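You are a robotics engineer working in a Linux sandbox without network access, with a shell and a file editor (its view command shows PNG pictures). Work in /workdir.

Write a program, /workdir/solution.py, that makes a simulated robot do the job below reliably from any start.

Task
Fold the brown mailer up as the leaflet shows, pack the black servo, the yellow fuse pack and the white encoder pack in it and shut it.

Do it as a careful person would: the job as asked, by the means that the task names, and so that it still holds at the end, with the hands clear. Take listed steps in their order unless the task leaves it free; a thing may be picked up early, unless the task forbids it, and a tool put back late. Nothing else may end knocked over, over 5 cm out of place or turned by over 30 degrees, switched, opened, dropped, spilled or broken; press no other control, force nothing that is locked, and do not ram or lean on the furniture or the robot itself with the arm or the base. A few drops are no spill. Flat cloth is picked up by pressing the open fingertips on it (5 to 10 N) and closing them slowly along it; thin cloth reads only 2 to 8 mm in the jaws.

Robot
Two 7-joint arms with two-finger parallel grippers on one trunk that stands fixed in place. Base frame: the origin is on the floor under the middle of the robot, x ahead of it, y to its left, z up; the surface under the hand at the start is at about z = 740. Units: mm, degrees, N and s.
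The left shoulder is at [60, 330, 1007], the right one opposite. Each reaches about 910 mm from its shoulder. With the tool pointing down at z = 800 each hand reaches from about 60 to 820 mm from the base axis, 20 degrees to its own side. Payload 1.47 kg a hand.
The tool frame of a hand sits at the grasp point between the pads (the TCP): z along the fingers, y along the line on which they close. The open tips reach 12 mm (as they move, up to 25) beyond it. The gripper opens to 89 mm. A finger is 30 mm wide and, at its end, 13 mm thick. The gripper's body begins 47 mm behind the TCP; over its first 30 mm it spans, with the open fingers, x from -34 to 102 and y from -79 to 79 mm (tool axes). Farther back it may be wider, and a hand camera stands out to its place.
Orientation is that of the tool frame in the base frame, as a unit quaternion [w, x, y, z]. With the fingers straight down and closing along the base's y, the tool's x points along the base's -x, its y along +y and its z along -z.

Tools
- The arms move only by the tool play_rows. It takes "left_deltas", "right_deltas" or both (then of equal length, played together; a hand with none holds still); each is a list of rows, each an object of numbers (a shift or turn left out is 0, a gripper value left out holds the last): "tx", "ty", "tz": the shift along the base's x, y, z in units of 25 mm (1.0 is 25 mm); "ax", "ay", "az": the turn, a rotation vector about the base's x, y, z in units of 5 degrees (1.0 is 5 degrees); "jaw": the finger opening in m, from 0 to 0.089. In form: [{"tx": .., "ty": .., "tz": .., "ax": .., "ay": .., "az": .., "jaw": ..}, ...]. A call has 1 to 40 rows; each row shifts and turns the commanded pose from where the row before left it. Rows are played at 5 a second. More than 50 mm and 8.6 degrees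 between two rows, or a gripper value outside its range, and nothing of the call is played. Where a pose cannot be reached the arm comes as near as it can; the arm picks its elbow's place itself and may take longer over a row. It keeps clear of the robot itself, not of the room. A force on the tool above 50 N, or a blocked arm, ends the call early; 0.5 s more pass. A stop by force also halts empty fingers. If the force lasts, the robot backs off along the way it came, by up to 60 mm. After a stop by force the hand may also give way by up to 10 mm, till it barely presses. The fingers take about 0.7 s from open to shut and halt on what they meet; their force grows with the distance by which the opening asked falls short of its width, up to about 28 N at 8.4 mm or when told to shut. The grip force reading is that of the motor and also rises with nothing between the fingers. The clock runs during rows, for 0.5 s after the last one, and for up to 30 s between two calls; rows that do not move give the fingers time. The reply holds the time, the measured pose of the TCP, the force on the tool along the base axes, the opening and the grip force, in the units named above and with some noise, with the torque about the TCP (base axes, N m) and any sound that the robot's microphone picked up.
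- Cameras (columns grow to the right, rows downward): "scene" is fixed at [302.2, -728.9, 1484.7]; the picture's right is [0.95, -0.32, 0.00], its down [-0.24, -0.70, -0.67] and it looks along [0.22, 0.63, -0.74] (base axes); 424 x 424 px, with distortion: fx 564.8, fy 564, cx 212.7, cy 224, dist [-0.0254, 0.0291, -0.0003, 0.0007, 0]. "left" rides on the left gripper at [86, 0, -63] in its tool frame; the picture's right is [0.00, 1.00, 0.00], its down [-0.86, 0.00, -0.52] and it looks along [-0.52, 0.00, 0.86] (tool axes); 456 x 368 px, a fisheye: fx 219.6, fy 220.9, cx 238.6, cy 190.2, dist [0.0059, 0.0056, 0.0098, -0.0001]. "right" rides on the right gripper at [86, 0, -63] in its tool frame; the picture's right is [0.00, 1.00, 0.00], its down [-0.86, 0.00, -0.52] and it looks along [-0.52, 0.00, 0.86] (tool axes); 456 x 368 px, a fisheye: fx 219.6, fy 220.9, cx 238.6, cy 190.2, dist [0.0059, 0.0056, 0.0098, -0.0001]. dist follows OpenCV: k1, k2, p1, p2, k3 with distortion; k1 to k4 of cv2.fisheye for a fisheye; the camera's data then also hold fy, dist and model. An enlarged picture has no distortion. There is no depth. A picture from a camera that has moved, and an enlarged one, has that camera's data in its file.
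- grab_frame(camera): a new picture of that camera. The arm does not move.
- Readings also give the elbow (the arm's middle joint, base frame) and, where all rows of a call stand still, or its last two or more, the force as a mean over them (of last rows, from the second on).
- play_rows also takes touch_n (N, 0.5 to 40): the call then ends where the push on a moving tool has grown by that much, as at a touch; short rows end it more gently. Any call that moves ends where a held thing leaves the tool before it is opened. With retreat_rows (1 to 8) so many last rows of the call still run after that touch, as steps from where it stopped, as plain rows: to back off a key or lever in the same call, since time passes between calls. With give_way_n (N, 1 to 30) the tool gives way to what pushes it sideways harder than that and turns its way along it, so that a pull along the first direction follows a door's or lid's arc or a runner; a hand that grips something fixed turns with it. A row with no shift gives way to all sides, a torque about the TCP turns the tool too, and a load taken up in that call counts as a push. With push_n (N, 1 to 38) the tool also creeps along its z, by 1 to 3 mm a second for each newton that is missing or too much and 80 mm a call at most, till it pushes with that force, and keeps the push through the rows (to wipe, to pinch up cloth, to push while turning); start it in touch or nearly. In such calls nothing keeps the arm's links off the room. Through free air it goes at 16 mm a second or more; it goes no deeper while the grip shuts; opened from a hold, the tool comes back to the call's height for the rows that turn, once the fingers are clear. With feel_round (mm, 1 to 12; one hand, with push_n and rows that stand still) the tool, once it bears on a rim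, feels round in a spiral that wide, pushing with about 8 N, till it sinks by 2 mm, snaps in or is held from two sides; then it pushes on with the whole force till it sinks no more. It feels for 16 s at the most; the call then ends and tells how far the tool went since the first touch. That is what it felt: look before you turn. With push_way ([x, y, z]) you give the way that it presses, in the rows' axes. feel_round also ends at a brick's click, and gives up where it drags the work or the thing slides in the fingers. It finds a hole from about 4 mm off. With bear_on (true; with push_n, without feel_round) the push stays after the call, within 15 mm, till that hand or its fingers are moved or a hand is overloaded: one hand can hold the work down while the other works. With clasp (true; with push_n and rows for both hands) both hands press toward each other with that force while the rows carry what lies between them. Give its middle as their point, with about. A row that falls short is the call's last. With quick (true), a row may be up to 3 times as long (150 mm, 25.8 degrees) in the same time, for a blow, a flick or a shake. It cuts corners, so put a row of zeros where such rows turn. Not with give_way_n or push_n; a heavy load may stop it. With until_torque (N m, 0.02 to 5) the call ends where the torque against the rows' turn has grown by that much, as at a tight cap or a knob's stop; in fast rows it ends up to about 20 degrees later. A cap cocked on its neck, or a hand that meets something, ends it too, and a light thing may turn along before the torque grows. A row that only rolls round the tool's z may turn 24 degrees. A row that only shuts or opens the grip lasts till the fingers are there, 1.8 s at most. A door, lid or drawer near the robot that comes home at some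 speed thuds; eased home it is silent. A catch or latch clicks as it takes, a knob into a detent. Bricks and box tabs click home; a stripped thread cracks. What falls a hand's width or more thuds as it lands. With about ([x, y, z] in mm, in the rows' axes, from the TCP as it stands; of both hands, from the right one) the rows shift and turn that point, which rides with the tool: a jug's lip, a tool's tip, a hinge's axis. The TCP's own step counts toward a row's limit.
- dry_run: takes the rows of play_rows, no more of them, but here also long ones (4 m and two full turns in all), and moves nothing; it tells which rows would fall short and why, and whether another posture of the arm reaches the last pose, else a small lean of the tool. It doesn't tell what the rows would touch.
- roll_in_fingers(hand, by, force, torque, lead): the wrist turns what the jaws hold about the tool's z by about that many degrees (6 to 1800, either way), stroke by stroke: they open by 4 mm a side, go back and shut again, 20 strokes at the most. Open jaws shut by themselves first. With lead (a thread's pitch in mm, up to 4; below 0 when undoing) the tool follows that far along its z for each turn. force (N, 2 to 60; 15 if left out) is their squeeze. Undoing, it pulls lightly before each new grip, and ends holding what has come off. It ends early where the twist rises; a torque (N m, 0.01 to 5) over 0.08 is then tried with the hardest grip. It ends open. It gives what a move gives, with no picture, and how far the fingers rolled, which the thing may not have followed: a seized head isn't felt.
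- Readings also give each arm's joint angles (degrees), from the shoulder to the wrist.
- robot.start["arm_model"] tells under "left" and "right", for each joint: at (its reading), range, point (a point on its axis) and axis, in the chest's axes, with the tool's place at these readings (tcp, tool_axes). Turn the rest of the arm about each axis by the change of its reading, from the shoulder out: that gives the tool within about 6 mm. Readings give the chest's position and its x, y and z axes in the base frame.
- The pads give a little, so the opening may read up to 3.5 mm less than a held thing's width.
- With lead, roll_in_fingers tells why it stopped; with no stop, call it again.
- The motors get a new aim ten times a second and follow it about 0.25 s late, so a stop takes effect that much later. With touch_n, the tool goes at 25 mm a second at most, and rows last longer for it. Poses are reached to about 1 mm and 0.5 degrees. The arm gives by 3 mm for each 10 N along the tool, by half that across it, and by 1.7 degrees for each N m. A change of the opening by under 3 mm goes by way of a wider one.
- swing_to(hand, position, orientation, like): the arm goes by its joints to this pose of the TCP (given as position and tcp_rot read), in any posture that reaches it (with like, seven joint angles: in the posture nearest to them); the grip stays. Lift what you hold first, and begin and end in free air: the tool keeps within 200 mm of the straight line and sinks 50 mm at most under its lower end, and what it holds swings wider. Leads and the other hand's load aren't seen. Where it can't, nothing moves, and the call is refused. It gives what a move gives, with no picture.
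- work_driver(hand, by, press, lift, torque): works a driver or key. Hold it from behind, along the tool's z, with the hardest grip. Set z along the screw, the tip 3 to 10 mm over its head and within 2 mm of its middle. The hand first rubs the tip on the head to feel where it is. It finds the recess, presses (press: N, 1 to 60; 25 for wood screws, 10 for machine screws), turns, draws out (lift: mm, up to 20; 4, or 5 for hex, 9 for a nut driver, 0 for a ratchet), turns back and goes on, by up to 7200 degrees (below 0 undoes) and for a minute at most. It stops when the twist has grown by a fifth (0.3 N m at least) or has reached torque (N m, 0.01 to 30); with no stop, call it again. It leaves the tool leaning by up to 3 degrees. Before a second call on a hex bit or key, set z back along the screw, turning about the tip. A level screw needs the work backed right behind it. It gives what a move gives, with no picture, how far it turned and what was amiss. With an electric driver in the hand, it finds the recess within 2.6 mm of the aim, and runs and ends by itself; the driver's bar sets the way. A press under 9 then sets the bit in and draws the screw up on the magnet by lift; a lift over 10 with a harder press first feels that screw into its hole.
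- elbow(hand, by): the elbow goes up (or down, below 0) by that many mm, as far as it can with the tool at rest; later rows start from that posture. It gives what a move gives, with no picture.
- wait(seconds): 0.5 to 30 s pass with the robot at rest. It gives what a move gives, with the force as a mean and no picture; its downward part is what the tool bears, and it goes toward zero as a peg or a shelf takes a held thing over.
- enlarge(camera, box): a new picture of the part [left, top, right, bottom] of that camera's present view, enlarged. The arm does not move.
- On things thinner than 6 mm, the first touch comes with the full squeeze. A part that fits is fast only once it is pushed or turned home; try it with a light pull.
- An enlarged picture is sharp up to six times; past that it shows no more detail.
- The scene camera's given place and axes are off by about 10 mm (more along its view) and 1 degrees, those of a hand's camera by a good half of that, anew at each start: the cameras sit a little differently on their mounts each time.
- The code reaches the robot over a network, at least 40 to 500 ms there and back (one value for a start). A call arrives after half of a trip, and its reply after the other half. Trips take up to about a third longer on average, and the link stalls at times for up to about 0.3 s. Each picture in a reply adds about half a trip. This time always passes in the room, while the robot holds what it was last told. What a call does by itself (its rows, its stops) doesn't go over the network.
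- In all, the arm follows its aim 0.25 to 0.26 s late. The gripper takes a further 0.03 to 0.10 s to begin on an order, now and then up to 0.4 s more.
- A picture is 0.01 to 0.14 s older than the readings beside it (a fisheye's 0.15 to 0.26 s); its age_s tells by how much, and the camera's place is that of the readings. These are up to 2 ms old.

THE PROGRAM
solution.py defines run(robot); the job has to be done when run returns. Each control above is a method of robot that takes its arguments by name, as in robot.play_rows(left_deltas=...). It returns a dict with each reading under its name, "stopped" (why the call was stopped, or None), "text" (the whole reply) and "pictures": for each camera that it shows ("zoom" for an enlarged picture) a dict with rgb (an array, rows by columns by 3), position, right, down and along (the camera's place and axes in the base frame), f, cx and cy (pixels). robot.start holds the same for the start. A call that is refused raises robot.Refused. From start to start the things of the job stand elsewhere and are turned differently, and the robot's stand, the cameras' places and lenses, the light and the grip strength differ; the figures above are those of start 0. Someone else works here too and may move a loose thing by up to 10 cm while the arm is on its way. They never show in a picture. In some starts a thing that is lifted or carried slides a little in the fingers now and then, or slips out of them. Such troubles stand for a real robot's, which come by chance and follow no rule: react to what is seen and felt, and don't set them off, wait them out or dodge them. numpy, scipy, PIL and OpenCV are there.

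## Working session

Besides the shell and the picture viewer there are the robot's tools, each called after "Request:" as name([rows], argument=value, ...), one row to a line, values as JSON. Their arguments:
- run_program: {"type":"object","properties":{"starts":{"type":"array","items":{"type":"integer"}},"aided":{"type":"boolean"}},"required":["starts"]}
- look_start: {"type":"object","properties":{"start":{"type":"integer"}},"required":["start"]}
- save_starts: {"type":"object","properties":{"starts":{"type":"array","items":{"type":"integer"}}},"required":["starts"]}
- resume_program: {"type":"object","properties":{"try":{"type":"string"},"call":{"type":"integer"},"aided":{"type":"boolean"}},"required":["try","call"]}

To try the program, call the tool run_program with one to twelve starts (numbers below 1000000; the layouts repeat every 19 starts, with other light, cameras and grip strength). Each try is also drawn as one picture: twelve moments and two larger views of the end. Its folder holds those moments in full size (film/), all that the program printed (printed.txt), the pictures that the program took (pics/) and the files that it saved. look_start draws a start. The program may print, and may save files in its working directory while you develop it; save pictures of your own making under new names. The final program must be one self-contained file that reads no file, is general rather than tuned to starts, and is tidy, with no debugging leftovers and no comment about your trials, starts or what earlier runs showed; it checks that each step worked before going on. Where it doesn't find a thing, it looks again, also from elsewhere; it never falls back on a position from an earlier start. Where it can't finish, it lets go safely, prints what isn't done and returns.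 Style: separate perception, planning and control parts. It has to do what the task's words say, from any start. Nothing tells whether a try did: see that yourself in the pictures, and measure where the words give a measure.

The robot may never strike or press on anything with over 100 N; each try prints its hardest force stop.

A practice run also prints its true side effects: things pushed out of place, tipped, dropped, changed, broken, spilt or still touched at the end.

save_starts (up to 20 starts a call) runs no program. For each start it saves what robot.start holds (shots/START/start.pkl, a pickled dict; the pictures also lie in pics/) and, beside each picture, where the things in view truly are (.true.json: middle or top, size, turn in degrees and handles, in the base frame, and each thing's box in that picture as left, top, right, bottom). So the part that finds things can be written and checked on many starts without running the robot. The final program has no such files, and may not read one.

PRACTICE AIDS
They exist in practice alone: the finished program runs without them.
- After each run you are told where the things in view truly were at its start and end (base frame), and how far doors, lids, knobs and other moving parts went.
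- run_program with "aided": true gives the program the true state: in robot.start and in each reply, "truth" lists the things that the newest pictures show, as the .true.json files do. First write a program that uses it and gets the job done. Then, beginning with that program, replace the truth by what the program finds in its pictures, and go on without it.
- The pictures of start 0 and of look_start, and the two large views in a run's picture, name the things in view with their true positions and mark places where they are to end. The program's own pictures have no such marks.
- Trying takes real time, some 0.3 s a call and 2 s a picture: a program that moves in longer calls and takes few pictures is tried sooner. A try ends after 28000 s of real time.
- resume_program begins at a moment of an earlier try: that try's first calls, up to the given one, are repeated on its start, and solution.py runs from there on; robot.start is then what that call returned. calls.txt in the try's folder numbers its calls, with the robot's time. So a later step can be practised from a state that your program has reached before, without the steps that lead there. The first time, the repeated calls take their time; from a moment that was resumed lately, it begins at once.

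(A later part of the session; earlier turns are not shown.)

```bash
cd /workdir && cat tools/devhook.py tools/eyehook.py tools/shutlog.py tools/t_inbox.py tools/ds.py tools/mock.py tools/ed.py tools/scan.py
```

```text
# ---- DEV: logging
import builtins
_log=open('log.txt','w')
def print(*a):
    builtins.print(*a,file=_log,flush=True)
    if str(a[0]).startswith(('Setback','The ','Stopped')): builtins.print(str(a[0])[:170])
_insist=Job.insist
def insist(s,what,*a): print('##',what,'t%.0f'%s.arms.reply.get('clock',0)); return _insist(s,what,*a)
Job.insist=insist
_note=Arms.note
def note(s,r):
    _note(s,r); s.calls=getattr(s,'calls',0)+1
    odd=[l[:170] for l in r['text'].split('\n') if not l.startswith(('left_','right_','chest','clock','truth','stops so far')) and 'joints allow' not in l and 'as much as was asked' not in l]
    F=[np.linalg.norm(s.force(h)) for h in HANDS]
    if odd or max(F)>24: print('   ! t%.0f'%r['clock'],odd,[s.force(h).round().tolist() for h in HANDS] if max(F)>24 else '')
Arms.note=note
_sd=Job.check_held
def ch(s,hand,name,grasp): print('    held',name,s.arms.width(hand),'lean',grasp.lean,'head %.0f'%s.arms.heading[hand]); _sd(s,hand,name,grasp)
Job.check_held=ch
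_note2=Arms.note
def note2(s,r):
    _note2(s,r)
    for h in HANDS:
        q=np.array(r[h+'_joint angles']); lo,hi=QQ.get(h,(q,q)); QQ[h]=np.minimum(lo,q),np.maximum(hi,q)
QQ={}
Arms.note=note2
_insist2=Job.insist
def insist2(s,what,*a):
    try: return _insist2(s,what,*a)
    finally:
        print('   Q',*[h[0]+' '+' '.join('%d:%d'%(a,b) for a,b in zip(*QQ[h])) for h in QQ]); QQ.clear()
Job.insist=insist2
_sw=Arms.swing
def sw(s,hand,pose):
    q=np.round(s.reply[hand+'_joint angles']).astype(int).tolist(); t=s.reply['clock']; _sw(s,hand,pose); print('   swing',hand,q,np.round(s.reply[hand+'_joint angles']).astype(int).tolist(),'%.1fs'%(s.reply['clock']-t))
Arms.swing=sw


# ---- DEV: perception logged against truth, saving all views
import pickle
from scipy.optimize import least_squares
SHORT=lambda n:''.join({'left':'L','right':'R','lid':'lid','tuck':'tuck','flap':'','wall':'w','wing':'g'}.get(w,w[0]) for w in n.split())
def brief(b): return '(%.1f,%.1f,%.1f) '%(b['x'],b['y'],b['yaw'])+' '.join('%s=%.0f'%(SHORT(k),v) for k,v in b.items() if k not in('x','y','yaw') and abs(v)>0.6)
def true_box(T,prior):
    b=Mailer(prior); data=[]
    for n,t in T.items():
        if 'now' in t: b[n[13:]]=t['now']
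    for n,t in T.items():
        if 'now' in t:
            k=n[13:]; pn=PANELS[k]; u={'front ear':-88.2,'back ear':88.2,'lid wing':172.3}.get(k.split(' ',1)[-1],pn.hinge[0])
            data.append((pn.parent,np.array([u,pn.hinge[1],1.4]),np.array(t['pivot'])))
    if 'brown mailer' in T:
        t=T['brown mailer']; data.append(('base',np.array([0,0,1.4]),np.array(t['centre']))); b.update(x=t['centre'][0],y=t['centre'][1],yaw=t['yaw']+90,rocked=t['tilt']/max(b['back wall'],5))
    if len(data)<3: return b
    keys=('x','y','yaw','rocked'); x0=np.array([b[k] for k in keys],float)
    def f(x):
        P=b.but(dict(zip(keys,x))).placed(); return np.r_[np.concatenate([P[n][0]@p+P[n][1]-q for n,p,q in data]),(x-x0)[2:]*[0.7,50]]
    return b.but(dict(zip(keys,map(float,least_squares(f,x0,loss='soft_l1').x))))
_Eyes=Eyes
class LogEyes(_Eyes):
    n=0; all={}
    def views(s,hands):
        out=[]; s.T={}; poses={k:s.arms.pose(k) for k in HANDS}
        for h in hands:
            r=s.robot.grab_frame(camera=h); c=dict(r['pictures'][h]); s.T.update({t['name']:t for t in r.get('truth',[])})
            v=View(h,c,poses); c['rgb']=cv2.imencode('.png',c['rgb'])[1].tobytes(); c['hand']=h; c['poses']={k:tuple(p) for k,p in poses.items()}; v.raw=c; out.append(v)
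        s.all={**s.all,**s.T}; s.last=out
        return s.prepared(out)
    def save(s,kind,views,**d):
        LogEyes.n+=1; d={k:(dict(v) if isinstance(v,Mailer) else v) for k,v in d.items()}
        pickle.dump(dict(kind=kind,T=s.T,views=[v.raw for v in views],eyes=(s.mounts,s.whites,s.table and tuple(s.table)),**d),open('v%03d_%s.pkl'%(LogEyes.n,kind),'wb'))
    def diff(s,b,T):
        if not s.T: return ''
        return ' | err %s '%np.round([b[k]-T[k] for k in('x','y','yaw')],1)+' '.join('%s%+.0f'%(SHORT(k),b[k]-T[k]) for k in T if k not in('x','y','yaw') and abs(b[k]-T[k])>(0.6 if k=='rocked' else 3.5))
    def find_blank(s,views): s.save('blank',views); return _Eyes.find_blank(s,views)
    def calibrate(s,views,box):
        T=true_box(s.all,box); s.save('calib',views,true=T,all=s.all); b=_Eyes.calibrate(s,views,box); print('start',brief(b),s.diff(b,T),np.round(s.table,2)); return b
    def find_thing(s,name,views,box):
        s.save('thing',views,name=name,box=box,all=s.all); th=_Eyes.find_thing(s,name,views,box); t=s.all.get(name)
        print('  v%d'%LogEyes.n,name,th and (np.round(th[1:4]).tolist(),th.size),t and th and 'err %s tilt %s'%(np.round([th.x-t['centre'][0],th.y-t['centre'][1],wrap(th.yaw-t['yaw'],180)]),t['tilt']) or t and t['centre'] or ''); return th
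    def track(s,box,loose):
        b=None
        try: b=_Eyes.track(s,box,loose); return b
        finally:
            T=true_box(s.T,b or box); s.save('track',s.last,prior=box,loose=loose,true=T,found=b)
            print('  v%d t%.0f'%(LogEyes.n,s.arms.reply['clock']),b and 'ag%.2f '%agreement(s.last,b)+brief(b)+s.diff(b,T) or 'LOST '+brief(T))
    def is_packed(s,name,box):
        r=_Eyes.is_packed(s,name,box); t=s.all.get(name); s.save('packed',s.last,name=name,box=box)
        print('   packed',name,r,[[int(area_in_box(v,box,n)) for v in s.last] for n in BODIES],t and (box.from_base(np.array(t['centre'])).round(),t['yaw'],t['tilt'])); return r
Eyes=LogEyes


# ---- DEV: truth at the sub-steps of shutting
def tlog(s,tag):
    T={}
    for c in ('scene',): T.update({t['name']:t for t in s.arms.robot.grab_frame(camera=c).get('truth',[])})
    if not T: return
    b=true_box(T,s.box); tip=b.spot('tuck flap',286,0)[0]; fw=b.spot('front wall',-119,0,CARD)[0]
    print('   S %-7s d(%.1f %.1f %.1f) r%.2f bw%.0f lid%.0f tuck%.0f wg %.0f %.0f tip-fw(%.0f,%.0f)'%(tag,*[b[k]-s.box[k] for k in('x','y','yaw')],b['rocked'],b['back wall'],b['lid'],b['tuck flap'],b['left lid wing'],b['right lid wing'],*(tip-fw)[[0,2]]),[s.arms.force(h).round().astype(int).tolist() for h in HANDS])
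_go=Job.go
def go(s,hand,*p,**k):
    r=_go(s,hand,*p,**k)
    if getattr(s,'shutting',0): tlog(s,hand[0]+str(len(p)))
    return r
Job.go=go
_shut=Job.shut
def shut(s,attempt):
    s.shutting=1; hand='right'
    if attempt==0 and TRIAL:
        s.approach(lambda:{'left':Pose(np.array([-60,235,140.]),hand_axes('left',0,0,25),0),hand:bending_poses(hand,s.box)[0].moved(0,0,45)},'tuck flap')
        bend,lower=bending_poses(hand,s.box),lowering_poses(hand,s.box)
        s.go(hand,bend[0]); s.go(hand,*bend[1:11],step=8); s.go(hand,*bend[11:],step=8,still=1); s.go(hand,lower[0],still=2)
        s.go(hand,*lower[1:5],step=8,still=1); b=s.box
        s.expect({'lid':58,'tuck flap':108}); s.look('lid','tuck flap'); s.box=b
        s.go(hand,*lower[3::-1],step=10); _go(s,hand,*bend[::-1],step=12); _go(s,hand,bend[0].moved(0,0,45)); tlog(s,'free')
        s.expect({'lid':15,'tuck flap':52}); s.look('lid','tuck flap')
    _shut(s,attempt)
Job.shut=shut
TRIAL=1
exec(open('/workdir/tools/ds.py').read())
P={};
for run in [r for r in RUNS if r>'054']:
    fs=files(run); ks=[i for i,f in enumerate(fs) if 'packed' in f]
    if not ks: continue
    j=max(i for i,f in enumerate(fs) if 'track' in f and i<ks[0]-1)
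    for f in [fs[j]]+files(run,'packed'):
        d=load(f); box=Mailer(d.get('box') or d['found']); V=own(d).prepared(mkviews(d))
        for n in BODIES:
            if n not in d['T']: continue
            ins=bool((abs(box.from_base(np.array(d['T'][n]['centre']))[:2])<[55,80]).all())
            P.setdefault((n,ins),[]).append((int(max(area_in_box(v,box,n) for v in V)),f[14:-11]))
for k,v in sorted(P.items()): v.sort(); print(k,len(v),v[:4] if k[1] else v[-4:])
"""dataset access + program source"""
import sys,glob,pickle,time,os,numpy as np,cv2
exec(''.join(open(f).read() for f in sorted(glob.glob('/workdir/src/*.py'))))
def load(f):
    d=pickle.load(open(f,'rb'))
    for v in d['views']:
        v['rgb']=cv2.imdecode(np.frombuffer(v['rgb'],np.uint8),1); v['poses']={k:Pose(*p) for k,p in v['poses'].items()}
    for k in ('prior','true','box'):
        if k in d: d[k]=Mailer(d[k])
    d['file']=f; return d
def files(run,kind='*'): return sorted(glob.glob(f'/workdir/runs/{run}/v*_{kind}.pkl'))
def sheet(path,ims,cols,scale=1,labels=None):
    ims=[cv2.resize(i,None,fx=scale,fy=scale,interpolation=cv2.INTER_AREA if scale<1 else cv2.INTER_LINEAR) for i in ims]
    h=max(i.shape[0] for i in ims); w=max(i.shape[1] for i in ims); o=np.zeros((h*-(-len(ims)//cols),w*cols,3),np.uint8)
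    for k,i in enumerate(ims):
        if i.ndim==2: i=np.dstack([i]*3)
        i=np.ascontiguousarray(i)
        if labels: cv2.putText(i,str(labels[k]),(3,13),0,0.45,(255,0,0),1)
        o[k//cols*h:k//cols*h+i.shape[0],k%cols*w:k%cols*w+i.shape[1]]=i
    cv2.imwrite(path,o[...,::-1])
SHORT=lambda n:''.join({'left':'L','right':'R','lid':'lid','tuck':'tuck','flap':'','wall':'w','wing':'g'}.get(w,w[0]) for w in n.split())
def brief(b): return '(%.1f,%.1f,%.1f) '%(b['x'],b['y'],b['yaw'])+' '.join('%s=%.0f'%(SHORT(k),v) for k,v in b.items() if k not in('x','y','yaw') and abs(v)>0.6)
def mkviews(d): return [View(v['hand'],v,v['poses']) for v in d['views']]
def fixrock(b):
    b=Mailer(b)
    if 'rock' in b: b['rocked']=float(b.pop('rock')>12)
    return b
class DE(Eyes):
    def __init__(s): Eyes.__init__(s,None,None)
    def views(s,hands): return s.prepared(s.cur)
RUNS=[r for r in [os.path.basename(os.path.dirname(f)) for f in sorted(glob.glob('/workdir/runs/*/v002_calib.pkl'))] if r[:3] not in ('053','055')]
def eyes_for(run):
    E=DE(); d=load(files(run,'calib')[0]); V=E.prepared(mkviews(d)); b0=E.find_blank(V[:2]); b=E.calibrate(E.prepared(V),b0); return E,V,b0,b,d
def overlay(v,box,rgb):
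    im=cv2.resize(np.uint8(255*(rgb/255)**0.7),None,fx=2,fy=2); im[~cv2.resize(np.uint8(v.usable),None,fx=2,fy=2).astype(bool),2]=160
    for p in np.split(v.project(RIMS.placed(box)),RIMS.breaks): cv2.polylines(im,[np.int32((p*2+0.5)*16)],True,(0,255,255),1,cv2.LINE_AA,4)
    s=Silhouette(v,box,4)
    for p,w,o,t in zip(s.target,s.weight,s.offset,s.on_table): cv2.circle(im,tuple(np.int32(p*2+1).tolist()),2,(0,255,0) if w>0.4 and abs(o)<1.8 else (255,0,0) if t else (255,255,0),-1)
    return im
def cached(run):
    m,w,t=pickle.load(open('/workdir/tools/cache.pkl','rb'))[run]; E=DE(); E.mounts,E.whites,E.table=m,w,Table(*t); return E
def own(d):
    E=DE(); m,w,t=d['eyes']; E.mounts,E.whites,E.table=m,w,t and Table(*t); return E
"""offline run with a perfect robot: transit clearance and IK margins"""
import sys,pickle,numpy as np,glob
src=''.join(open(f).read() for f in sorted(glob.glob('/workdir/src/*.py')))
exec(src)
G={}; exec(open('/workdir/tools/chk.py').read(),G)
def hpts(P):
    lo,hi=hand_blocks(P.jaw); o=[]
    for a,b in zip(lo,hi):
        g=np.stack(np.meshgrid(*[np.linspace(p,q,int((q-p)/25)+2) for p,q in zip(a,b)]),-1).reshape(-1,3); o.append(g)
    return np.vstack(o)@P.R.T+P.p
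def dist(pts,P):
    lo,hi=hand_blocks(P.jaw); l=((pts-P.p)@P.R)[:,None]; return np.linalg.norm(np.maximum(0,np.maximum(lo-l,l-hi)),axis=2).min()
import os; TW=int(os.environ.get('TW',0))
class Mock:
    class Refused(Exception): pass
    def __init__(s,ik):
        s.P={h:Pose(np.array([440,180*SIDE[h],1010.]),hand_axes(h),89) for h in HANDS}; s.t=0; s.start=s.reply(); s.free=False; s.rep={}; s.ik=ik; s.n=0; s.calls=0
    def reply(s,stopped=None,text=''):
        r=dict(stopped=stopped,text='heard: click',clock=s.t)
        for h,P in s.P.items():
            q=Rotation.from_matrix(P.R).as_quat(); r.update({h+'_position':P.p,h+'_tcp_rot':[q[3],*q[:3]],h+'_gripper_width':P.jaw,h+'_contact_force':[0,0,0],h+'_joint angles':[0,0,TW*(h in getattr(s,'tw',())),0,0,0,0]})
        return r
    def rec(s,k,v):
        fr=sys._getframe(); 
        while fr and not (fr.f_code.co_name in STEPF): fr=fr.f_back
        key=(s.step,k); 
        if key not in s.rep or v<s.rep[key][0]: s.rep[key]=(v,src.split('\n')[fr.f_lineno-1].strip()[:70] if fr else '')
    def play_rows(s,**kw):
        rows={h:kw[h+'_deltas'] for h in HANDS if h+'_deltas' in kw}; n=len(next(iter(rows.values()))); assert n<=40 and all(len(r)==n for r in rows.values()); s.calls+=1
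        s.tw=set(getattr(s,'tw',()))|set(rows)
        for i in range(n):
            for h in rows:
                r=rows[h][i]; d=np.array([r.get(k,0) for k in('tx','ty','tz')])*25; a=np.array([r.get(k,0) for k in('ax','ay','az')])*5
                assert np.linalg.norm(d)<=50 and np.linalg.norm(a)<=8.6,(d,a)
                if 'touch_n' in kw and kw['touch_n']!=6 and i>=n//2 and n<8 or kw.get('touch_n')==14 and i==5: return s.reply('stopped in row %d (x): as much as was asked'%(i+1))
                P=s.P[h]; j=r.get('jaw',P.jaw/1000)*1000
                if j==0 and s.held and h in s.job.pinching: j=s.held
                s.P[h]=P=Pose(P.p+d,turn(a)@P.R,j)
                if not (np.any(d) or np.any(a)): continue
                pts=hpts(P); s.rec('hands',dist(pts,s.P[OTHER[h]])-30)
                m=pts[:,0]<160
                if m.any(): s.rec(h[0]+' beam',np.hypot(np.maximum(0,pts[:,0]-160),np.maximum(0,pts[:,2]-740)).min()-20)
                if s.free and s.job.box is not None: s.rec(h[0]+' box',clearance([P],s.job.box)-20)
                s.n+=1
                if s.ik and s.n%s.ik==0:
                    q,e=G['natural'](h,P.p,P.R); s.rec(h[0]+' reach',1-e); s.rec(h[0]+' q6',min(q[5]+85,170-q[5])); s.rec(h[0]+' q7',172-abs(q[6])); s.rec(h[0]+' q4',min(q[3]-25,160-q[3]))
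            s.t+=0.2
        s.t+=0.7; return s.reply()
    def swing_to(s,hand,position,orientation,like):
        w,x,y,z=orientation; s.P[hand]=Pose(np.array(position),Rotation.from_quat([x,y,z,w]).as_matrix(),s.P[hand].jaw); s.t+=3; s.tw=set(getattr(s,'tw',()))-{hand}; return s.reply()
    def wait(s,seconds): s.t+=seconds; return s.reply()
    def dry_run(s,**kw): return dict(text='every row is in reach')
STEPF={'survey','park','pack','drag_to_edge','stand_by_at_edge','crease_back','raise_front','raise_back','fold_ears','roll_side','fold_wing','bend_tuck','shut'}
def simulate(box,edge,things,ik=0,y=None):
    rb=Mock(ik); rb.held=0; looks=[0]
    class E:
        def __init__(s,*a): pass
        def views(s,h): looks[0]+=len(h); return list(h)
        def find_blank(s,v): return box
        def calibrate(s,v,b): return b
        table=Table(edge,0.,edge+470,450,-620)
        def find_thing(s,n,v,b,*a): return things[n]
        def track(s,b,l): looks[0]+=2; return b
        def is_packed(s,*a): return True
    globals()['Eyes']=E; job=rb.job=Job(rb)
    tr=job.arms.travel
    def travel(*a,**k): rb.free=True; tr(*a,**k); rb.free=False
    job.arms.travel=travel; ins=job.insist
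    def insist(what,*a): rb.step=what; ins(what,*a)
    job.insist=insist
    job.check_held=lambda *a:None
    sd=job.carry
    def set_down(hand,name,grasp,way,pose):
        sd(hand,name,grasp,way,pose); print('   put',name,pose.p.round()) if not way else 0; things[name]=things[name]._replace(x=pose.p[0],y=pose.p[1])
    job.carry=set_down
    if y is not None:
        cp=choose_places
        def cp2(*a):
            P=cp(*a); P.at_back['y']=P.at_work['y']=y; return P
        globals()['choose_places']=cp2
    job.carry_out()
    if y is not None: globals()['choose_places']=cp
    print('edge',edge,'at',[(round(p['x']),p['y']) for p in job.places[:3]],'t %.0f calls %d pics %d'%(rb.t,rb.calls,looks[0]))
    for (st,k),(v,l) in rb.rep.items():
        if v<0: print('  %-28s %-8s %5.0f  %s'%(st,k,v,l))
def layout(i):
    import json; T={}
    for c in ('scene','left','right'):
        for t in json.load(open(f'/workdir/shots/{i}/pics/000_{c}.true.json'))['things']: T[t['name']]=t
    m=T['brown mailer']; E={0:228,11:228,2:278,3:278,10:278,13:278,14:278,16:278,5:330,18:330,7:428}
    return Mailer(x=m['centre'][0],y=m['centre'][1],yaw=m['yaw']+90),E.get(i,378),{n:Thing(n,*T[n]['centre'][:2],T[n]['yaw'],BODIES[n]) for n in BODIES}
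if __name__=='__main__':
    for i in sys.argv[2:]:
        i,*y=i.split(':'); print('== layout',i); simulate(*layout(int(i)),ik=int(sys.argv[1]),y=float(y[0]) if y else None)
class F:
    def __init__(s,n): s.p='/workdir/src/'+{'g':'10_geometry','p':'20_perception','l':'30_planning','c':'40_control','j':'50_job'}[n]+'.py'; s.t=open(s.p).read()
    def __enter__(s): return s
    def __exit__(s,e,*a):
        if e is None: open(s.p,'w').write(s.t)
    def rep(s,a,b):
        assert s.t.count(a)==1,(s.t.count(a),a); s.t=s.t.replace(a,b)
    def span(s,a,b,new):
        assert s.t.count(a)==1,(s.t.count(a),a); i=s.t.index(a); j=s.t.index(b,i+1) if b else len(s.t); s.t=s.t[:i]+new+s.t[j:]
import sys,re,glob,numpy as np
for f in sorted(glob.glob(f'/workdir/runs/{sys.argv[1]}_start*/log.txt'),key=lambda f:int(f.split('start')[1].split('/')[0])):
    step=''; out=[]; n={}
    for l in open(f):
        l=l.rstrip()
        if l.startswith('##'): step=l[3:].rsplit(' t',1)[0].replace('the ',''); continue
        if l.startswith('   Q') or 'swing' in l or 'held thing left' in l and not l.startswith('Setback'): continue
        m=re.match(r'  (v\d+) t\d+ ag([\d.]+) (\S+) (.*?)(?:\| err \[(.*?)\](.*))?$',l)
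        if m:
            n[step]=n.get(step,0)+1
            e=np.array((m[5] or '0 0 0').split(),float); big=[a for a in (m[6] or '').split() if re.match(r'(fw|bw|lid|tuck|r|.ow|.lidg)[+-]',a) and (abs(int(re.search(r'[+-]\d+',a)[0]))>5 or a[0]=='r')]
            if float(m[2])<0.76 or np.hypot(*e[:2])>3.6 or abs(e[2])>1.5 or big: out.append(f'{step}: {m[1]} ag{m[2]} {e} {" ".join(big)}')
        elif re.match(r'  v\d+ (black|yellow|white)',l):
            m=re.search(r'err \[(.*?)\]',l)
            if 'None' in l or m and (np.abs(np.array(m[1].split(),float))>[5,5,8]).any(): out.append(step+':'+l[:130])
        elif l.startswith('   !'):
            if 'click' not in l or '[[' in l: out.append(step+':'+re.sub(r'\.0\b','',l[3:190]))
        elif l.startswith(('Setback','The att','Stopped')) or 'LOST' in l or 'packed' in l and 'False' in l: out.append(l[:150])
    print('==',f.split('/')[-2],{k:v for k,v in n.items() if v>4},*out,sep='\n  ' if out else ' ')
```

```bash
cd /workdir && cat /tmp/bs.py; ls runs | tail -25; cat tools/chk.py | head -60
```

```text
import sys; sys.argv=['x']
exec(open('/workdir/tools/mock.py').read().split("if __name__")[0])
box=Mailer(x=480,y=-15,yaw=0,**{'back wall':82,'front wall':86,'tuck flap':47},**{f'{h} {n}':a for h in HANDS for n,a in(('outer wall',90),('wall top',86),('inner wall',94),('front ear',90),('back ear',90),('lid wing',92))})
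def dense(box):
    o=[]
    for n,(R,t) in box.placed().items():
        c=np.float32(PANELS[n].outline); lo,hi=c.min(0),c.max(0)
        g=[(u,v,0) for u in np.arange(lo[0],hi[0]+1,6) for v in np.arange(lo[1],hi[1]+1,6) if cv2.pointPolygonTest(c,(float(u),float(v)),False)>=0]
        o.append(np.array(g)@R.T+t)
    return np.vstack(o)
D=dense(box); bend,lower=bending_poses("right",box),lowering_poses("right",box); RP=[box.to_base(p) for p in (bend+lower)[::3]]
def body(pts,P):
    lo,hi=hand_blocks(0); k=[i for i in range(len(lo)) if i not in(0,1,4,5)]; l=((pts-P.p)@P.R)[:,None]; return np.linalg.norm(np.maximum(0,np.maximum(lo[k]-l,l-hi[k])),axis=2).min()
res=[]
for head,ahead,outw,v,u in itertools.product(range(170,241,10),range(10,41,5),range(30,61,5),(35,50,60),(86,96)):
    R=hand_axes('left',head,ahead,outw)
    pt,ax=box.spot('back wall',u,v); P=box.to_base(touching(pt,R,ax[:,2])); h=hpts(P)
    if h[:,2].min()<749 or body(D[::2],P)<9: continue
    w=P.backed(230).p-[60,330,1007]
    res.append((np.linalg.norm(w),head,ahead,outw,v,u,P,h))
for vv in (35,50,60):
  for d,head,ahead,outw,v,u,P,h in sorted([r for r in res if r[4]==vv],key=lambda r:r[0])[:4]:
    q,e=G['natural']('left',P.moved(50,-10,0).p,P.R)
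    print('%.0f'%d,head,ahead,outw,v,u,'body %.0f table %.0f hands %.0f'%(body(D,P),h[:,2].min()-740,min(dist(h,r) for r in RP)),np.round(q).astype(int).tolist(),round(e,1))
052_start8
053_start2
054_start0
054_start1
054_start10
054_start12
054_start13
054_start14
054_start17
054_start4
054_start6
054_start9
055_start4
056_start10
056_start11
056_start15
056_start16
056_start18
056_start2
056_start3
056_start4
056_start5
056_start6
056_start7
056_start8
"""offline clearance and reach checks"""
import sys; sys.path.insert(0,'/workdir/tools')
exec(open('/workdir/tools/lib0.py').read()); exec(open('/workdir/tools/lib1.py').read())
import cv2
from scipy.optimize import least_squares
def mir(P,su=1,sv=1): return [(u*su,v*sv) for u,v in P]
EAR=[(117,85),(115.3,112),(101,137),(62.5,137),(59.3,134),(59.3,85)]
WING=[(122,77),(124,88),(131,99),(142,111),(156,122),(169,130.5),(204,130.5),(222.5,77)]
def rc(u0,u1,v0,v1): return [(u0,v0),(u1,v0),(u1,v1),(u0,v1)]
POLY={None:rc(-56,56,-88,88),'fw':rc(-119,-56,-85,85),'bw':rc(56,119,-85,85),'lid':rc(119,229,-77,77),'tuck':[(229,-72),(266,-72),(280,-66),(286,-52),(286,52),(280,66),(266,72),(229,72)]}
for S,s in (('L',1),('R',-1)):
    POLY.update({S+'fe':mir(EAR,-1,s),S+'be':mir(EAR,1,s),S+'lidg':mir(WING,1,s),S+'ow':mir(rc(-58,58,88,151.5),1,s),S+'wt':mir(rc(-55,55,151.5,158.5),1,s),
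      S+'iw':mir([(-54,158.5),(54,158.5),(51,219),(41,219),(41,222.5),(19,222.5),(19,219),(-19,219),(-19,222.5),(-41,222.5),(-41,219),(-51,219)],1,s)})
def samp(P):
    P=np.array(P,float); o=[]
    for a,b in zip(P,np.roll(P,-1,0)):
        n=int(np.linalg.norm(b-a)/2)+1; o+=list(a+(b-a)*np.arange(n)[:,None]/n)
    lo,hi=P.min(0),P.max(0)
    o+=[(u,v) for u in np.arange(lo[0]+2,hi[0],4) for v in np.arange(lo[1]+2,hi[1],4) if cv2.pointPolygonTest(P.astype(np.float32),(u,v),False)>0]
    o=np.array(o); return np.c_[o,np.full(len(o),1.4)]
PTS={k:samp(p) for k,p in POLY.items()}
def parts(w):
    t=tipz(w); B={}
    for n,s in (('+',1),('-',-1)):
        B['pad'+n]=([-15,s*w/2,t-38],[15,s*(w/2+6.5),t]); B['back'+n]=([-8,s*(w/2+6.5),t-48],[8,s*(w/2+13),t-9])
        B['link'+n]=([-12,s*(w/2+2),t-68],[12,s*(w/2+30),t-50]); B['horn'+n]=([-6,s*50,-88],[6,s*86,-44])
    B['body']=([-20,-50,-78],[28,50,-48]); B['body2']=([-37,-45,-152],[37,45,-78]); B['box']=([-56,-17,-118],[-33,17,-82])
    B['cam']=([72,-15,-98],[102,15,-60]); B['stalk']=([36,-8,-125],[80,8,-95]); B['wrist']=([-42,-42,-290],[42,42,-152])
    return {k:(np.minimum(*v),np.maximum(*v)) for k,v in B.items()}
def sd(P,lo,hi):
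    q=np.maximum(lo-P,P-hi); return np.linalg.norm(np.maximum(q,0),axis=1)+np.minimum(q.max(1),0)
def hpts(p,R,w,d=8):
    o={}
    for k,(lo,hi) in parts(w).items():
        g=np.stack(np.meshgrid(*[np.linspace(a,b,int((b-a)/d)+2) for a,b in zip(lo,hi)]),-1).reshape(-1,3)
        g=g[(np.isclose(g,lo)|np.isclose(g,hi)).any(1)]; o[k]=g@R.T+p
    return o
def clear(p,R,w,A,other=None,T=None):
    """p,R in box frame (z=0 table)"""
    o={}; PB=parts(w)
    for n,P in PTS.items():
        Q,t=fk(n,A); W=P@Q.T+t
        if T is not None: W=W@T[0].T+T[1]
        L=(W-p)@R
        for k,(lo,hi) in PB.items(): o[(k,n or 'base')]=sd(L,lo,hi).min()-1.4
    for k,g in hpts(p,R,w,200).items(): o[(k,'table')]=g[:,2].min()
    if other is not None:
        for k2,g in hpts(*other).items():
            L=(g-p)@R
            for k,(lo,hi) in PB.items(): o[(k,'O.'+k2)]=sd(L,lo,hi).min()
    return o
def report(tag,o,th=8,tho=30):
    s=sorted((d,k) for k,d in o.items() if d<(tho if k[1].startswith('O.') else th))
    print(tag,' '.join('%s/%s:%.0f'%(k[0],k[1],d) for d,k in s[:8]))
AM=pickle.load(open('/workdir/shots/9/start.pkl','rb'))['arm_model']
def armfk(h,q):
    m=AM[h]; R=np.eye(3); t=np.zeros(3); pts=[]
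    for i in range(7):
        p=np.array(m['point'][i]); pts.append(R@p+t); Q=rot(m['axis'][i],q[i]-m['at'][i]); t=t+R@(p-Q@p); R=R@Q
    return R@np.array(m['tcp'])+t+[0,0,1007],R@np.array(m['tool_axes']).T,np.array(pts)+[0,0,1007]
```

```bash
cd /workdir && python3 tools/scan.py 056 | cut -c1-200 | head -120
```

```text
== 056_start2 {'crease back wall': 5, 'shut lid': 5}
==
  056_start3
  {'crease back wall': 10, 'shut lid': 5}
  Setback while trying to make room for the blank: stopped in row 7 (left hand): the held thing left the tool; the commanded pose is now the measured on
  Setback while trying to crease the back wall: the blank doesn't follow the hands
  shut lid: v68 ag0.95 [-1.7  0.8  0.1] tuck-6
==
  056_start4
  {'crease back wall': 9, 'shut lid': 5}
  bend tuck flap: v51 ag0.86 [-3.2  3.3  0.2] 
  shut lid: v55 ag0.92 [-2.2  2.3  0.1] tuck-90
  shut lid: v58 ag0.95 [-2.   0.5 -0. ] tuck-8
==
  056_start5
  {'crease back wall': 5, 'shut lid': 5}
  shut lid: v59 ag0.97 [-1.3  0.4  0. ] tuck-6
==
  056_start6
  {'crease back wall': 7, 'shut lid': 5}
  roll left side in: v26 ag0.74 [-0.1  0.8 -0.1] 
  pack black servo:  v33 black servo None [710.0, 186.0, 750.0]
  Setback while trying to pack the black servo: the black servo is no longer where it was seen
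  pack black servo:! t551 ['left hand out of reach, approached as far as the arm can: row 1 (row 1: the arm is stretched; short by 21 mm and 0 degrees)']
  fold right lid wing in: v49 ag0.67 [ 3.7 -0.7  1. ] 
  shut lid: v58 ag0.98 [-0.  -0.2  0.3] tuck-7
==
  056_start7
  {'crease back wall': 5, 'shut lid': 10}
  raise front wall: v17 ag0.96 [-1.1 -1.  -0.1] fw+6
  fold right ears in: v20 ag0.74 [ 0.3 -0.6 -0.3] 
  roll left side in:! t446 ['right hand out of reach, approached as far as the arm can: row 8 (row 8: the arm is stretched; short by 15 mm and 3 degrees)']
  fold left lid wing in: v45 ag0.70 [ 2.9 -0.2 -1.5] 
  shut lid: v54 ag0.94 [-1.8  1.   0.1] tuck-72
  shut lid:! t856 ['left hand out of reach, approached as far as the arm can: row 2 (row 2: the arm is stretched; short by 30 mm and 0 degrees)']
  Setback while trying to shut the lid: the left hand fell short
  shut lid:! t857 ['left hand out of reach, approached as far as the arm can: row 1 (row 1: the arm is stretched; short by 16 mm and 0 degrees)']
  shut lid:! t894 ['left hand out of reach, approached as far as the arm can: row 1 (row 1: the arm is stretched; short by 21 mm and 0 degrees)']
  Setback while trying to shut the lid: the left hand fell short
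  shut lid:! t896 ['left hand out of reach, approached as far as the arm can: row 1 (row 1: the arm is stretched; short by 16 mm and 0 degrees)']
  shut lid:! t931 ['left hand out of reach, approached as far as the arm can: row 1 (row 1: the arm is stretched; short by 31 mm and 0 degrees)']
  Setback while trying to shut the lid: the left hand fell short
  shut lid:! t932 ['left hand out of reach, approached as far as the arm can: row 1 (row 1: the arm is stretched; short by 16 mm and 0 degrees)']
  shut lid:! t968 ['left hand out of reach, approached as far as the arm can: row 1 (row 1: the arm is stretched; short by 26 mm and 0 degrees)']
  Setback while trying to shut the lid: the left hand fell short
  shut lid:! t969 ['left hand out of reach, approached as far as the arm can: row 1 (row 1: the arm is stretched; short by 17 mm and 0 degrees)']
  shut lid:! t973 ['left hand out of reach, approached as far as the arm can: row 1 (row 1: the arm is stretched; short by 16 mm and 0 degrees)']
  Stopped: couldn't shut the lid. Not done: shut the lid
==
  056_start8
  {'crease back wall': 5, 'shut lid': 5}
  roll right side in: v29 ag0.88 [4.1 2.  0.2] 
  pack yellow fuse pack:! t556 ['left hand out of reach, approached as far as the arm can: row 1 (row 1: the arm is stretched; short by 31 mm and 1 degrees)']
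  Setback while trying to pack the yellow fuse pack: the left hand fell short
  pack yellow fuse pack:! t557 ['left hand out of reach, approached as far as the arm can: row 1 (row 1: the arm is stretched; short by 9 mm and 0 degrees)']
     packed yellow fuse pack False [[2748, 1704], [0, 0], [0, 0]] (array([258., 207.,   8.]), 179.0, 0)
  bend tuck flap: v55 ag0.95 [-3.   0.7 -0.4] tuck+6
  shut lid: v60 ag0.97 [-1.1  1.4 -0.1] tuck-7
==
  056_start10
  {'crease back wall': 8, 'shut lid': 5}
  find mailer and things:  v4 yellow fuse pack ([552.0, 402.0, 72.0], (56, 36, 17)) err [-6.  1. -5.] tilt 0
  fold left lid wing in: v51 ag0.85 [ 6.  -0.6 -0.4] 
  fold right lid wing in: v53 ag0.88 [ 4.1 -1.   0.5] 
  fold right lid wing in: v54 ag0.84 [ 5.5 -0.   1. ] 
==
  056_start11
  {'crease back wall': 5, 'raise front wall': 5, 'shut lid': 5}
  roll right side in: v34 ag0.70 [ 0.7  0.9 -0.5] 
  fold left lid wing in: v49 ag0.73 [ 0.   1.  -0.7] 
  fold left lid wing in: v50 ag0.74 [ 0.4  1.  -0.7] 
  shut lid: v62 ag0.96 [-1.8  0.7 -0.3] tuck-8
==
  056_start15
  {'shut lid': 5}
  roll right side in: v28 ag0.86 [6.7 0.6 0.7] 
  shut lid: v56 ag0.97 [ 0.2  1.6 -0.1] tuck-11
==
  056_start16
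  {'crease back wall': 6, 'shut lid': 5}
  roll right side in: v34 ag0.84 [6.8 2.  0.4] 
  bend tuck flap: v54 ag0.71 [ 0.9  0.7 -0.6] 
==
  056_start18
  {'crease back wall': 8, 'shut lid': 5}
  find mailer and things:  v4 yellow fuse pack ([654.0, 87.0, 99.0], (56, 36, 17)) err [ -5.  -5. -21.] tilt 0
  roll right side in: v36 ag0.80 [7.2 0.3 1. ] fw-6
  pack black servo: v39 ag0.94 [-0.7  0.2  0.1] fw-6
  pack yellow fuse pack: v43 ag0.92 [-0.8  0.4  0. ] fw-6
  bend tuck flap: v56 ag0.75 [ 0.8  0.2 -0.3] 
  shut lid: v62 ag0.97 [-0.7  0.3 -0. ] tuck-6
```

```bash
cd /workdir && sed -n '/crease the back/,/raise the front/p' runs/056_start3/log.txt | grep -v swing | cut -c1-170; sed -n '/crease the back/,/raise the front/p' runs/056_start4/log.txt | grep -v swing| cut -c1-170;  sed -n '/crease the back/,/raise the front/p' runs/056_start18/log.txt | grep -v swing| cut -c1-170; grep -h "^start" runs/056_start{3,4,18}/log.txt; sed -n '/crease the back/,/raise the front/p' runs/056_start2/log.txt | grep -v swing| cut -c1-170;
```

```text
## crease the back wall t159
  v16 t163 ag0.98 (462.4,-22.5,-30.7)  | err [-1.4  0.5 -0.1] 
  v17 t179 ag0.98 (405.5,-36.9,-11.4)  | err [-1.7  0.2 -0. ] 
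  v18 t193 ag0.97 (398.5,-37.5,-8.2)  | err [-1.7  0.2 -0.1] 
  v19 t206 ag0.96 (389.4,-39.0,-4.8) fw=1 | err [-1.6  0.5  0. ] 
  v20 t220 ag0.97 (386.6,-38.9,-3.5) fw=1 | err [-1.5  0.2 -0.1] 
  v21 t233 ag0.97 (384.1,-38.8,-2.3) fw=2 | err [-1.6  0.2 -0.1] 
  v22 t246 ag0.97 (382.3,-39.6,-1.7) fw=2 | err [-1.4  0.3 -0.1] 
Setback while trying to crease the back wall: the blank doesn't follow the hands
  v23 t264 ag0.98 (381.7,-39.5,-1.0) fw=-1 | err [-1.6  0.6 -0.1] 
  v24 t276 ag0.96 (381.9,-40.1,-1.1) fw=-1 | err [-1.7  0.2 -0.2] 
  v25 t305 ag0.93 (383.0,-40.4,-0.8) bw=33 fw=-2 r=1 | err [-0.7 -0.2 -0.1] fw-4
   Q l -55:33 -35:30 10:126 109:159 -19:10 8:71 -156:-89 r 1:23 -27:23 -9:15 124:152 -3:20 22:71 -160:15
## raise the front wall t305
## crease the back wall t15
  v6 t45 ag0.98 (557.0,-42.5,-34.0)  | err [-1.7 -0.5  0. ] 
  v7 t62 ag0.98 (511.2,-22.6,-17.0)  | err [-1.7 -0.4 -0. ] 
  v8 t65 ag0.98 (511.4,-22.3,-17.0)  | err [-1.6 -0.1  0. ] 
  v9 t78 ag0.97 (493.5,-20.3,-9.3)  | err [-2.  -0.3  0. ] 
  v10 t90 ag0.98 (486.7,-17.5,-5.2)  | err [-1.8 -0.6  0.1] 
  v11 t102 ag0.97 (479.2,-18.8,-1.9)  | err [-2.2 -0.7  0.1] 
  v12 t113 ag0.97 (477.0,-19.4,-0.8)  | err [-2.1 -0.7  0. ] 
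  v13 t124 ag0.96 (477.5,-19.6,-0.9)  | err [-1.9 -0.9 -0.2] 
  v14 t150 ag0.88 (481.4,-17.6,-0.7) r=1 bw=29 | err [-1.1 -0.1 -0.1] 
   Q l -11:27 -21:49 6:65 78:152 -81:8 16:67 -153:-58 r 0:14 -17:36 1:16 100:133 -8:13 29:64 -150:18
## raise the front wall t150
## crease the back wall t117
  v12 t130 ag0.98 (526.7,-148.8,-36.8)  | err [-0.3  0.   0.2] 
  v13 t150 ag0.98 (455.0,-14.4,-11.8)  | err [-0.4  0.   0.1] 
  v14 t166 ag0.97 (439.9,-18.5,-4.6)  | err [-0.5 -0.3  0.2] 
  v15 t181 ag0.97 (434.9,-19.0,-1.9)  | err [-0.5 -0.1  0.1] 
  v16 t196 ag0.98 (433.5,-18.4,-0.7)  | err [-0.5 -0.1  0.1] 
  v17 t211 ag0.97 (427.0,-20.8,0.3)  | err [-0.7  0.1  0.1] 
  v18 t224 ag0.97 (428.0,-20.8,0.2)  | err [0.1 0.3 0. ] 
  v19 t258 ag0.92 (429.5,-19.3,0.3) r=1 bw=30 | err [ 1.3  1.2 -0.1] 
   Q l -2:36 -29:57 -2:63 63:156 -79:4 16:72 -146:-55 r 0:19 -17:30 -2:15 111:144 -5:15 25:64 -148:17
## raise the front wall t258
start (462.4,-22.9,-30.7)   | err [-1.4  0.1 -0.1]  [ 282.    0.  766.  480. -714.]
start (557.5,-42.8,-34.0)   | err [-1.3 -0.7  0.1]  [ 378.    0.  859.  579. -621.]
start (526.9,-148.9,-36.8)   | err [-0.1  0.   0.1]  [ 333.    0.  841.  480. -717.]
## crease the back wall t22
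  v6 t44 ag0.98 (368.9,71.4,-5.5)  | err [-0.8 -0.1 -0.2] 
  v7 t58 ag0.97 (386.4,-42.5,0.2)  | err [-1.   0.4 -0.1] 
  v8 t69 ag0.96 (380.2,-39.0,0.3)  | err [-0.9  0.2 -0.1] 
  v9 t79 ag0.97 (381.2,-40.5,0.2)  | err [-0.3 -1.2 -0.3] 
  v10 t107 ag0.92 (382.8,-40.6,0.5) r=1 bw=30 | err [ 1.  -1.5 -0.2] 
   Q l 11:43 -34:21 5:59 136:160 -74:3 20:52 -134:-51 r 1:21 -18:23 1:22 124:152 -9:20 22:64 -148:14
## raise the front wall t107
```

```bash
cd /workdir && sed -n '/pack the black/,/pack the yellow/p' runs/056_start6/log.txt | cut -c1-220; sed -n '/pack the yellow/,/pack the white/p' runs/056_start8/log.txt | cut -c1-220; sed -n '/make room/,/crease the back/p' runs/056_start3/log.txt | cut -c1-220
```

```text
## pack the black servo t526
  v32 black servo ([707.0, 185.0, 119.0], (40, 36, 20)) err [-3. -1.  3.] tilt 0
  v33 black servo None [710.0, 186.0, 750.0]
Setback while trying to pack the black servo: the black servo is no longer where it was seen
   ! t551 ['left hand out of reach, approached as far as the arm can: row 1 (row 1: the arm is stretched; short by 21.0 mm and 0.0 degrees)'] 
The left hand isn't clear: the left hand fell short
   swing left [37, -20, -30, 133, -11, 66, -49] [5, -18, -2, 133, -1, 65, -147] 2.7s
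  v34 t561 ag0.98 (475.0,-15.6,-3.6) Lfe=90 Lbe=90 Rfe=90 Rbe=90 bw=87 fw=85 Low=90 Lwt=86 Liw=94 Row=89 Rwt=86 Riw=94 | err [ 0.   0.4 -0. ] 
  v35 t564 ag0.98 (474.6,-16.0,-3.5) Lfe=90 Lbe=90 Rfe=90 Rbe=90 bw=87 fw=85 Low=90 Lwt=86 Liw=94 Row=89 Rwt=86 Riw=94 | err [-0.2 -0.2  0.1] 
   packed black servo True [[656, 0], [0, 0], [0, 0]] (array([222., 216.,  10.]), -64.0, 0)
   Q l -2:36 -26:64 -30:12 24:140 -11:51 44:98 -165:-48 r -4:10 -27:-17 5:14 118:135 2:6 64:81 -159:-148
## pack the yellow fuse pack t564
## pack the yellow fuse pack t538
  v34 yellow fuse pack ([745.0, 185.0, 180.0], (56, 36, 17)) err [0. 1. 1.] tilt 0
  v35 yellow fuse pack ([746.0, 183.0, 178.0], (56, 36, 17)) err [ 1. -1. -2.] tilt 0
   ! t556 ['left hand out of reach, approached as far as the arm can: row 1 (row 1: the arm is stretched; short by 31.0 mm and 1.0 degrees)'] 
Setback while trying to pack the yellow fuse pack: the left hand fell short
   ! t557 ['left hand out of reach, approached as far as the arm can: row 1 (row 1: the arm is stretched; short by 9.0 mm and 0.0 degrees)'] 
The left hand isn't clear: the left hand fell short
   swing left [27, -19, -21, 132, -7, 65, -80] [5, -18, -2, 133, -1, 65, -147] 2.2s
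  v36 t567 ag0.97 (481.7,-15.4,-1.7) Lfe=90 Lbe=90 Rfe=90 Rbe=90 bw=87 fw=85 Low=91 Lwt=86 Liw=94 Row=89 Rwt=86 Riw=94 | err [-0.7  1.1 -0.2] 
  v37 t570 ag0.98 (481.1,-15.3,-1.8) Lfe=90 Lbe=90 Rfe=90 Rbe=90 bw=87 fw=85 Low=91 Lwt=86 Liw=94 Row=89 Rwt=86 Riw=94 | err [-1.1  1.  -0.3] 
   packed yellow fuse pack False [[2748, 1704], [0, 0], [0, 0]] (array([258., 207.,   8.]), 179.0, 0)
  v39 yellow fuse pack ([745.0, 185.0, 179.0], (56, 36, 17)) err [0. 1. 0.] tilt 0
  v40 yellow fuse pack ([745.0, 183.0, 180.0], (56, 36, 17)) err [ 0. -1.  0.] tilt 0
    held yellow fuse pack 55.8 lean 15 head 89
    held yellow fuse pack 55.8 lean 15 head -3
  v41 t612 ag0.96 (481.6,-16.0,-1.7) Lfe=90 Lbe=90 Rfe=90 Rbe=90 bw=87 fw=85 Low=91 Lwt=86 Liw=94 Row=89 Rwt=86 Riw=94 | err [-1.1  0.5 -0.2] 
   packed yellow fuse pack True [[2476, 772], [2096, 1704], [0, 0]] (array([28., 28., 11.]), 89.0, 0)
   Q l 4:49 -25:76 -24:13 16:153 -26:8 34:91 -166:-73 r -3:9 -26:-17 4:14 117:134 1:6 64:81 -159:-148
## pack the white encoder pack t612
## make room for the blank t16
  v6 black servo ([432.0, 192.0, 76.0], (40, 36, 20)) err [ 1.  0. -2.] tilt 0
  v7 black servo ([432.0, 192.0, 78.0], (40, 36, 20)) err [ 1. -0. -1.] tilt 0
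    held black servo 40.3 lean 0 head 76
   ! t68 ['stopped in row 7 (left hand): the held thing left the tool; the commanded pose is now the measured one'] 
Setback while trying to make room for the blank: stopped in row 7 (left hand): the held thing left the tool; the commanded pose is now the measured one
  v8 t75 ag0.98 (462.6,-22.9,-30.7)  | err [-1.2  0.  -0.1] 
  v9 yellow fuse pack ([555.0, 246.0, 90.0], (56, 36, 17)) err [-1.  2.  2.] tilt 0
  v10 yellow fuse pack ([554.0, 244.0, 88.0], (56, 36, 17)) err [-2.  0. -1.] tilt 0
    held yellow fuse pack 35.9 lean 0 head 90
    held yellow fuse pack 35.9 lean 0 head 120
  v11 yellow fuse pack ([560.0, 280.0, 122.0], (56, 36, 17)) err [-0. -1.  2.] tilt 0
  v12 black servo ([488.0, 317.0, 152.0], (40, 36, 20)) err [-1.  4. -2.] tilt 180
  v13 black servo ([489.0, 316.0, 155.0], (40, 36, 20)) err [0. 3. 0.] tilt 180
  v14 black servo ([492.0, 314.0, 156.0], (40, 36, 20)) err [3. 1. 1.] tilt 180
    held black servo 40.3 lean 0 head 155
    held black servo 40.3 lean 0 head 30
  v15 black servo ([462.0, 319.0, 30.0], (40, 36, 20)) err [-1. -1. -0.] tilt 180
   Q l -18:15 -30:24 6:26 107:144 -9:13 26:73 -166:-20 r 5:20 -27:-17 -4:6 117:135 -1:3 64:81 -155:-145
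## crease the back wall t159
```

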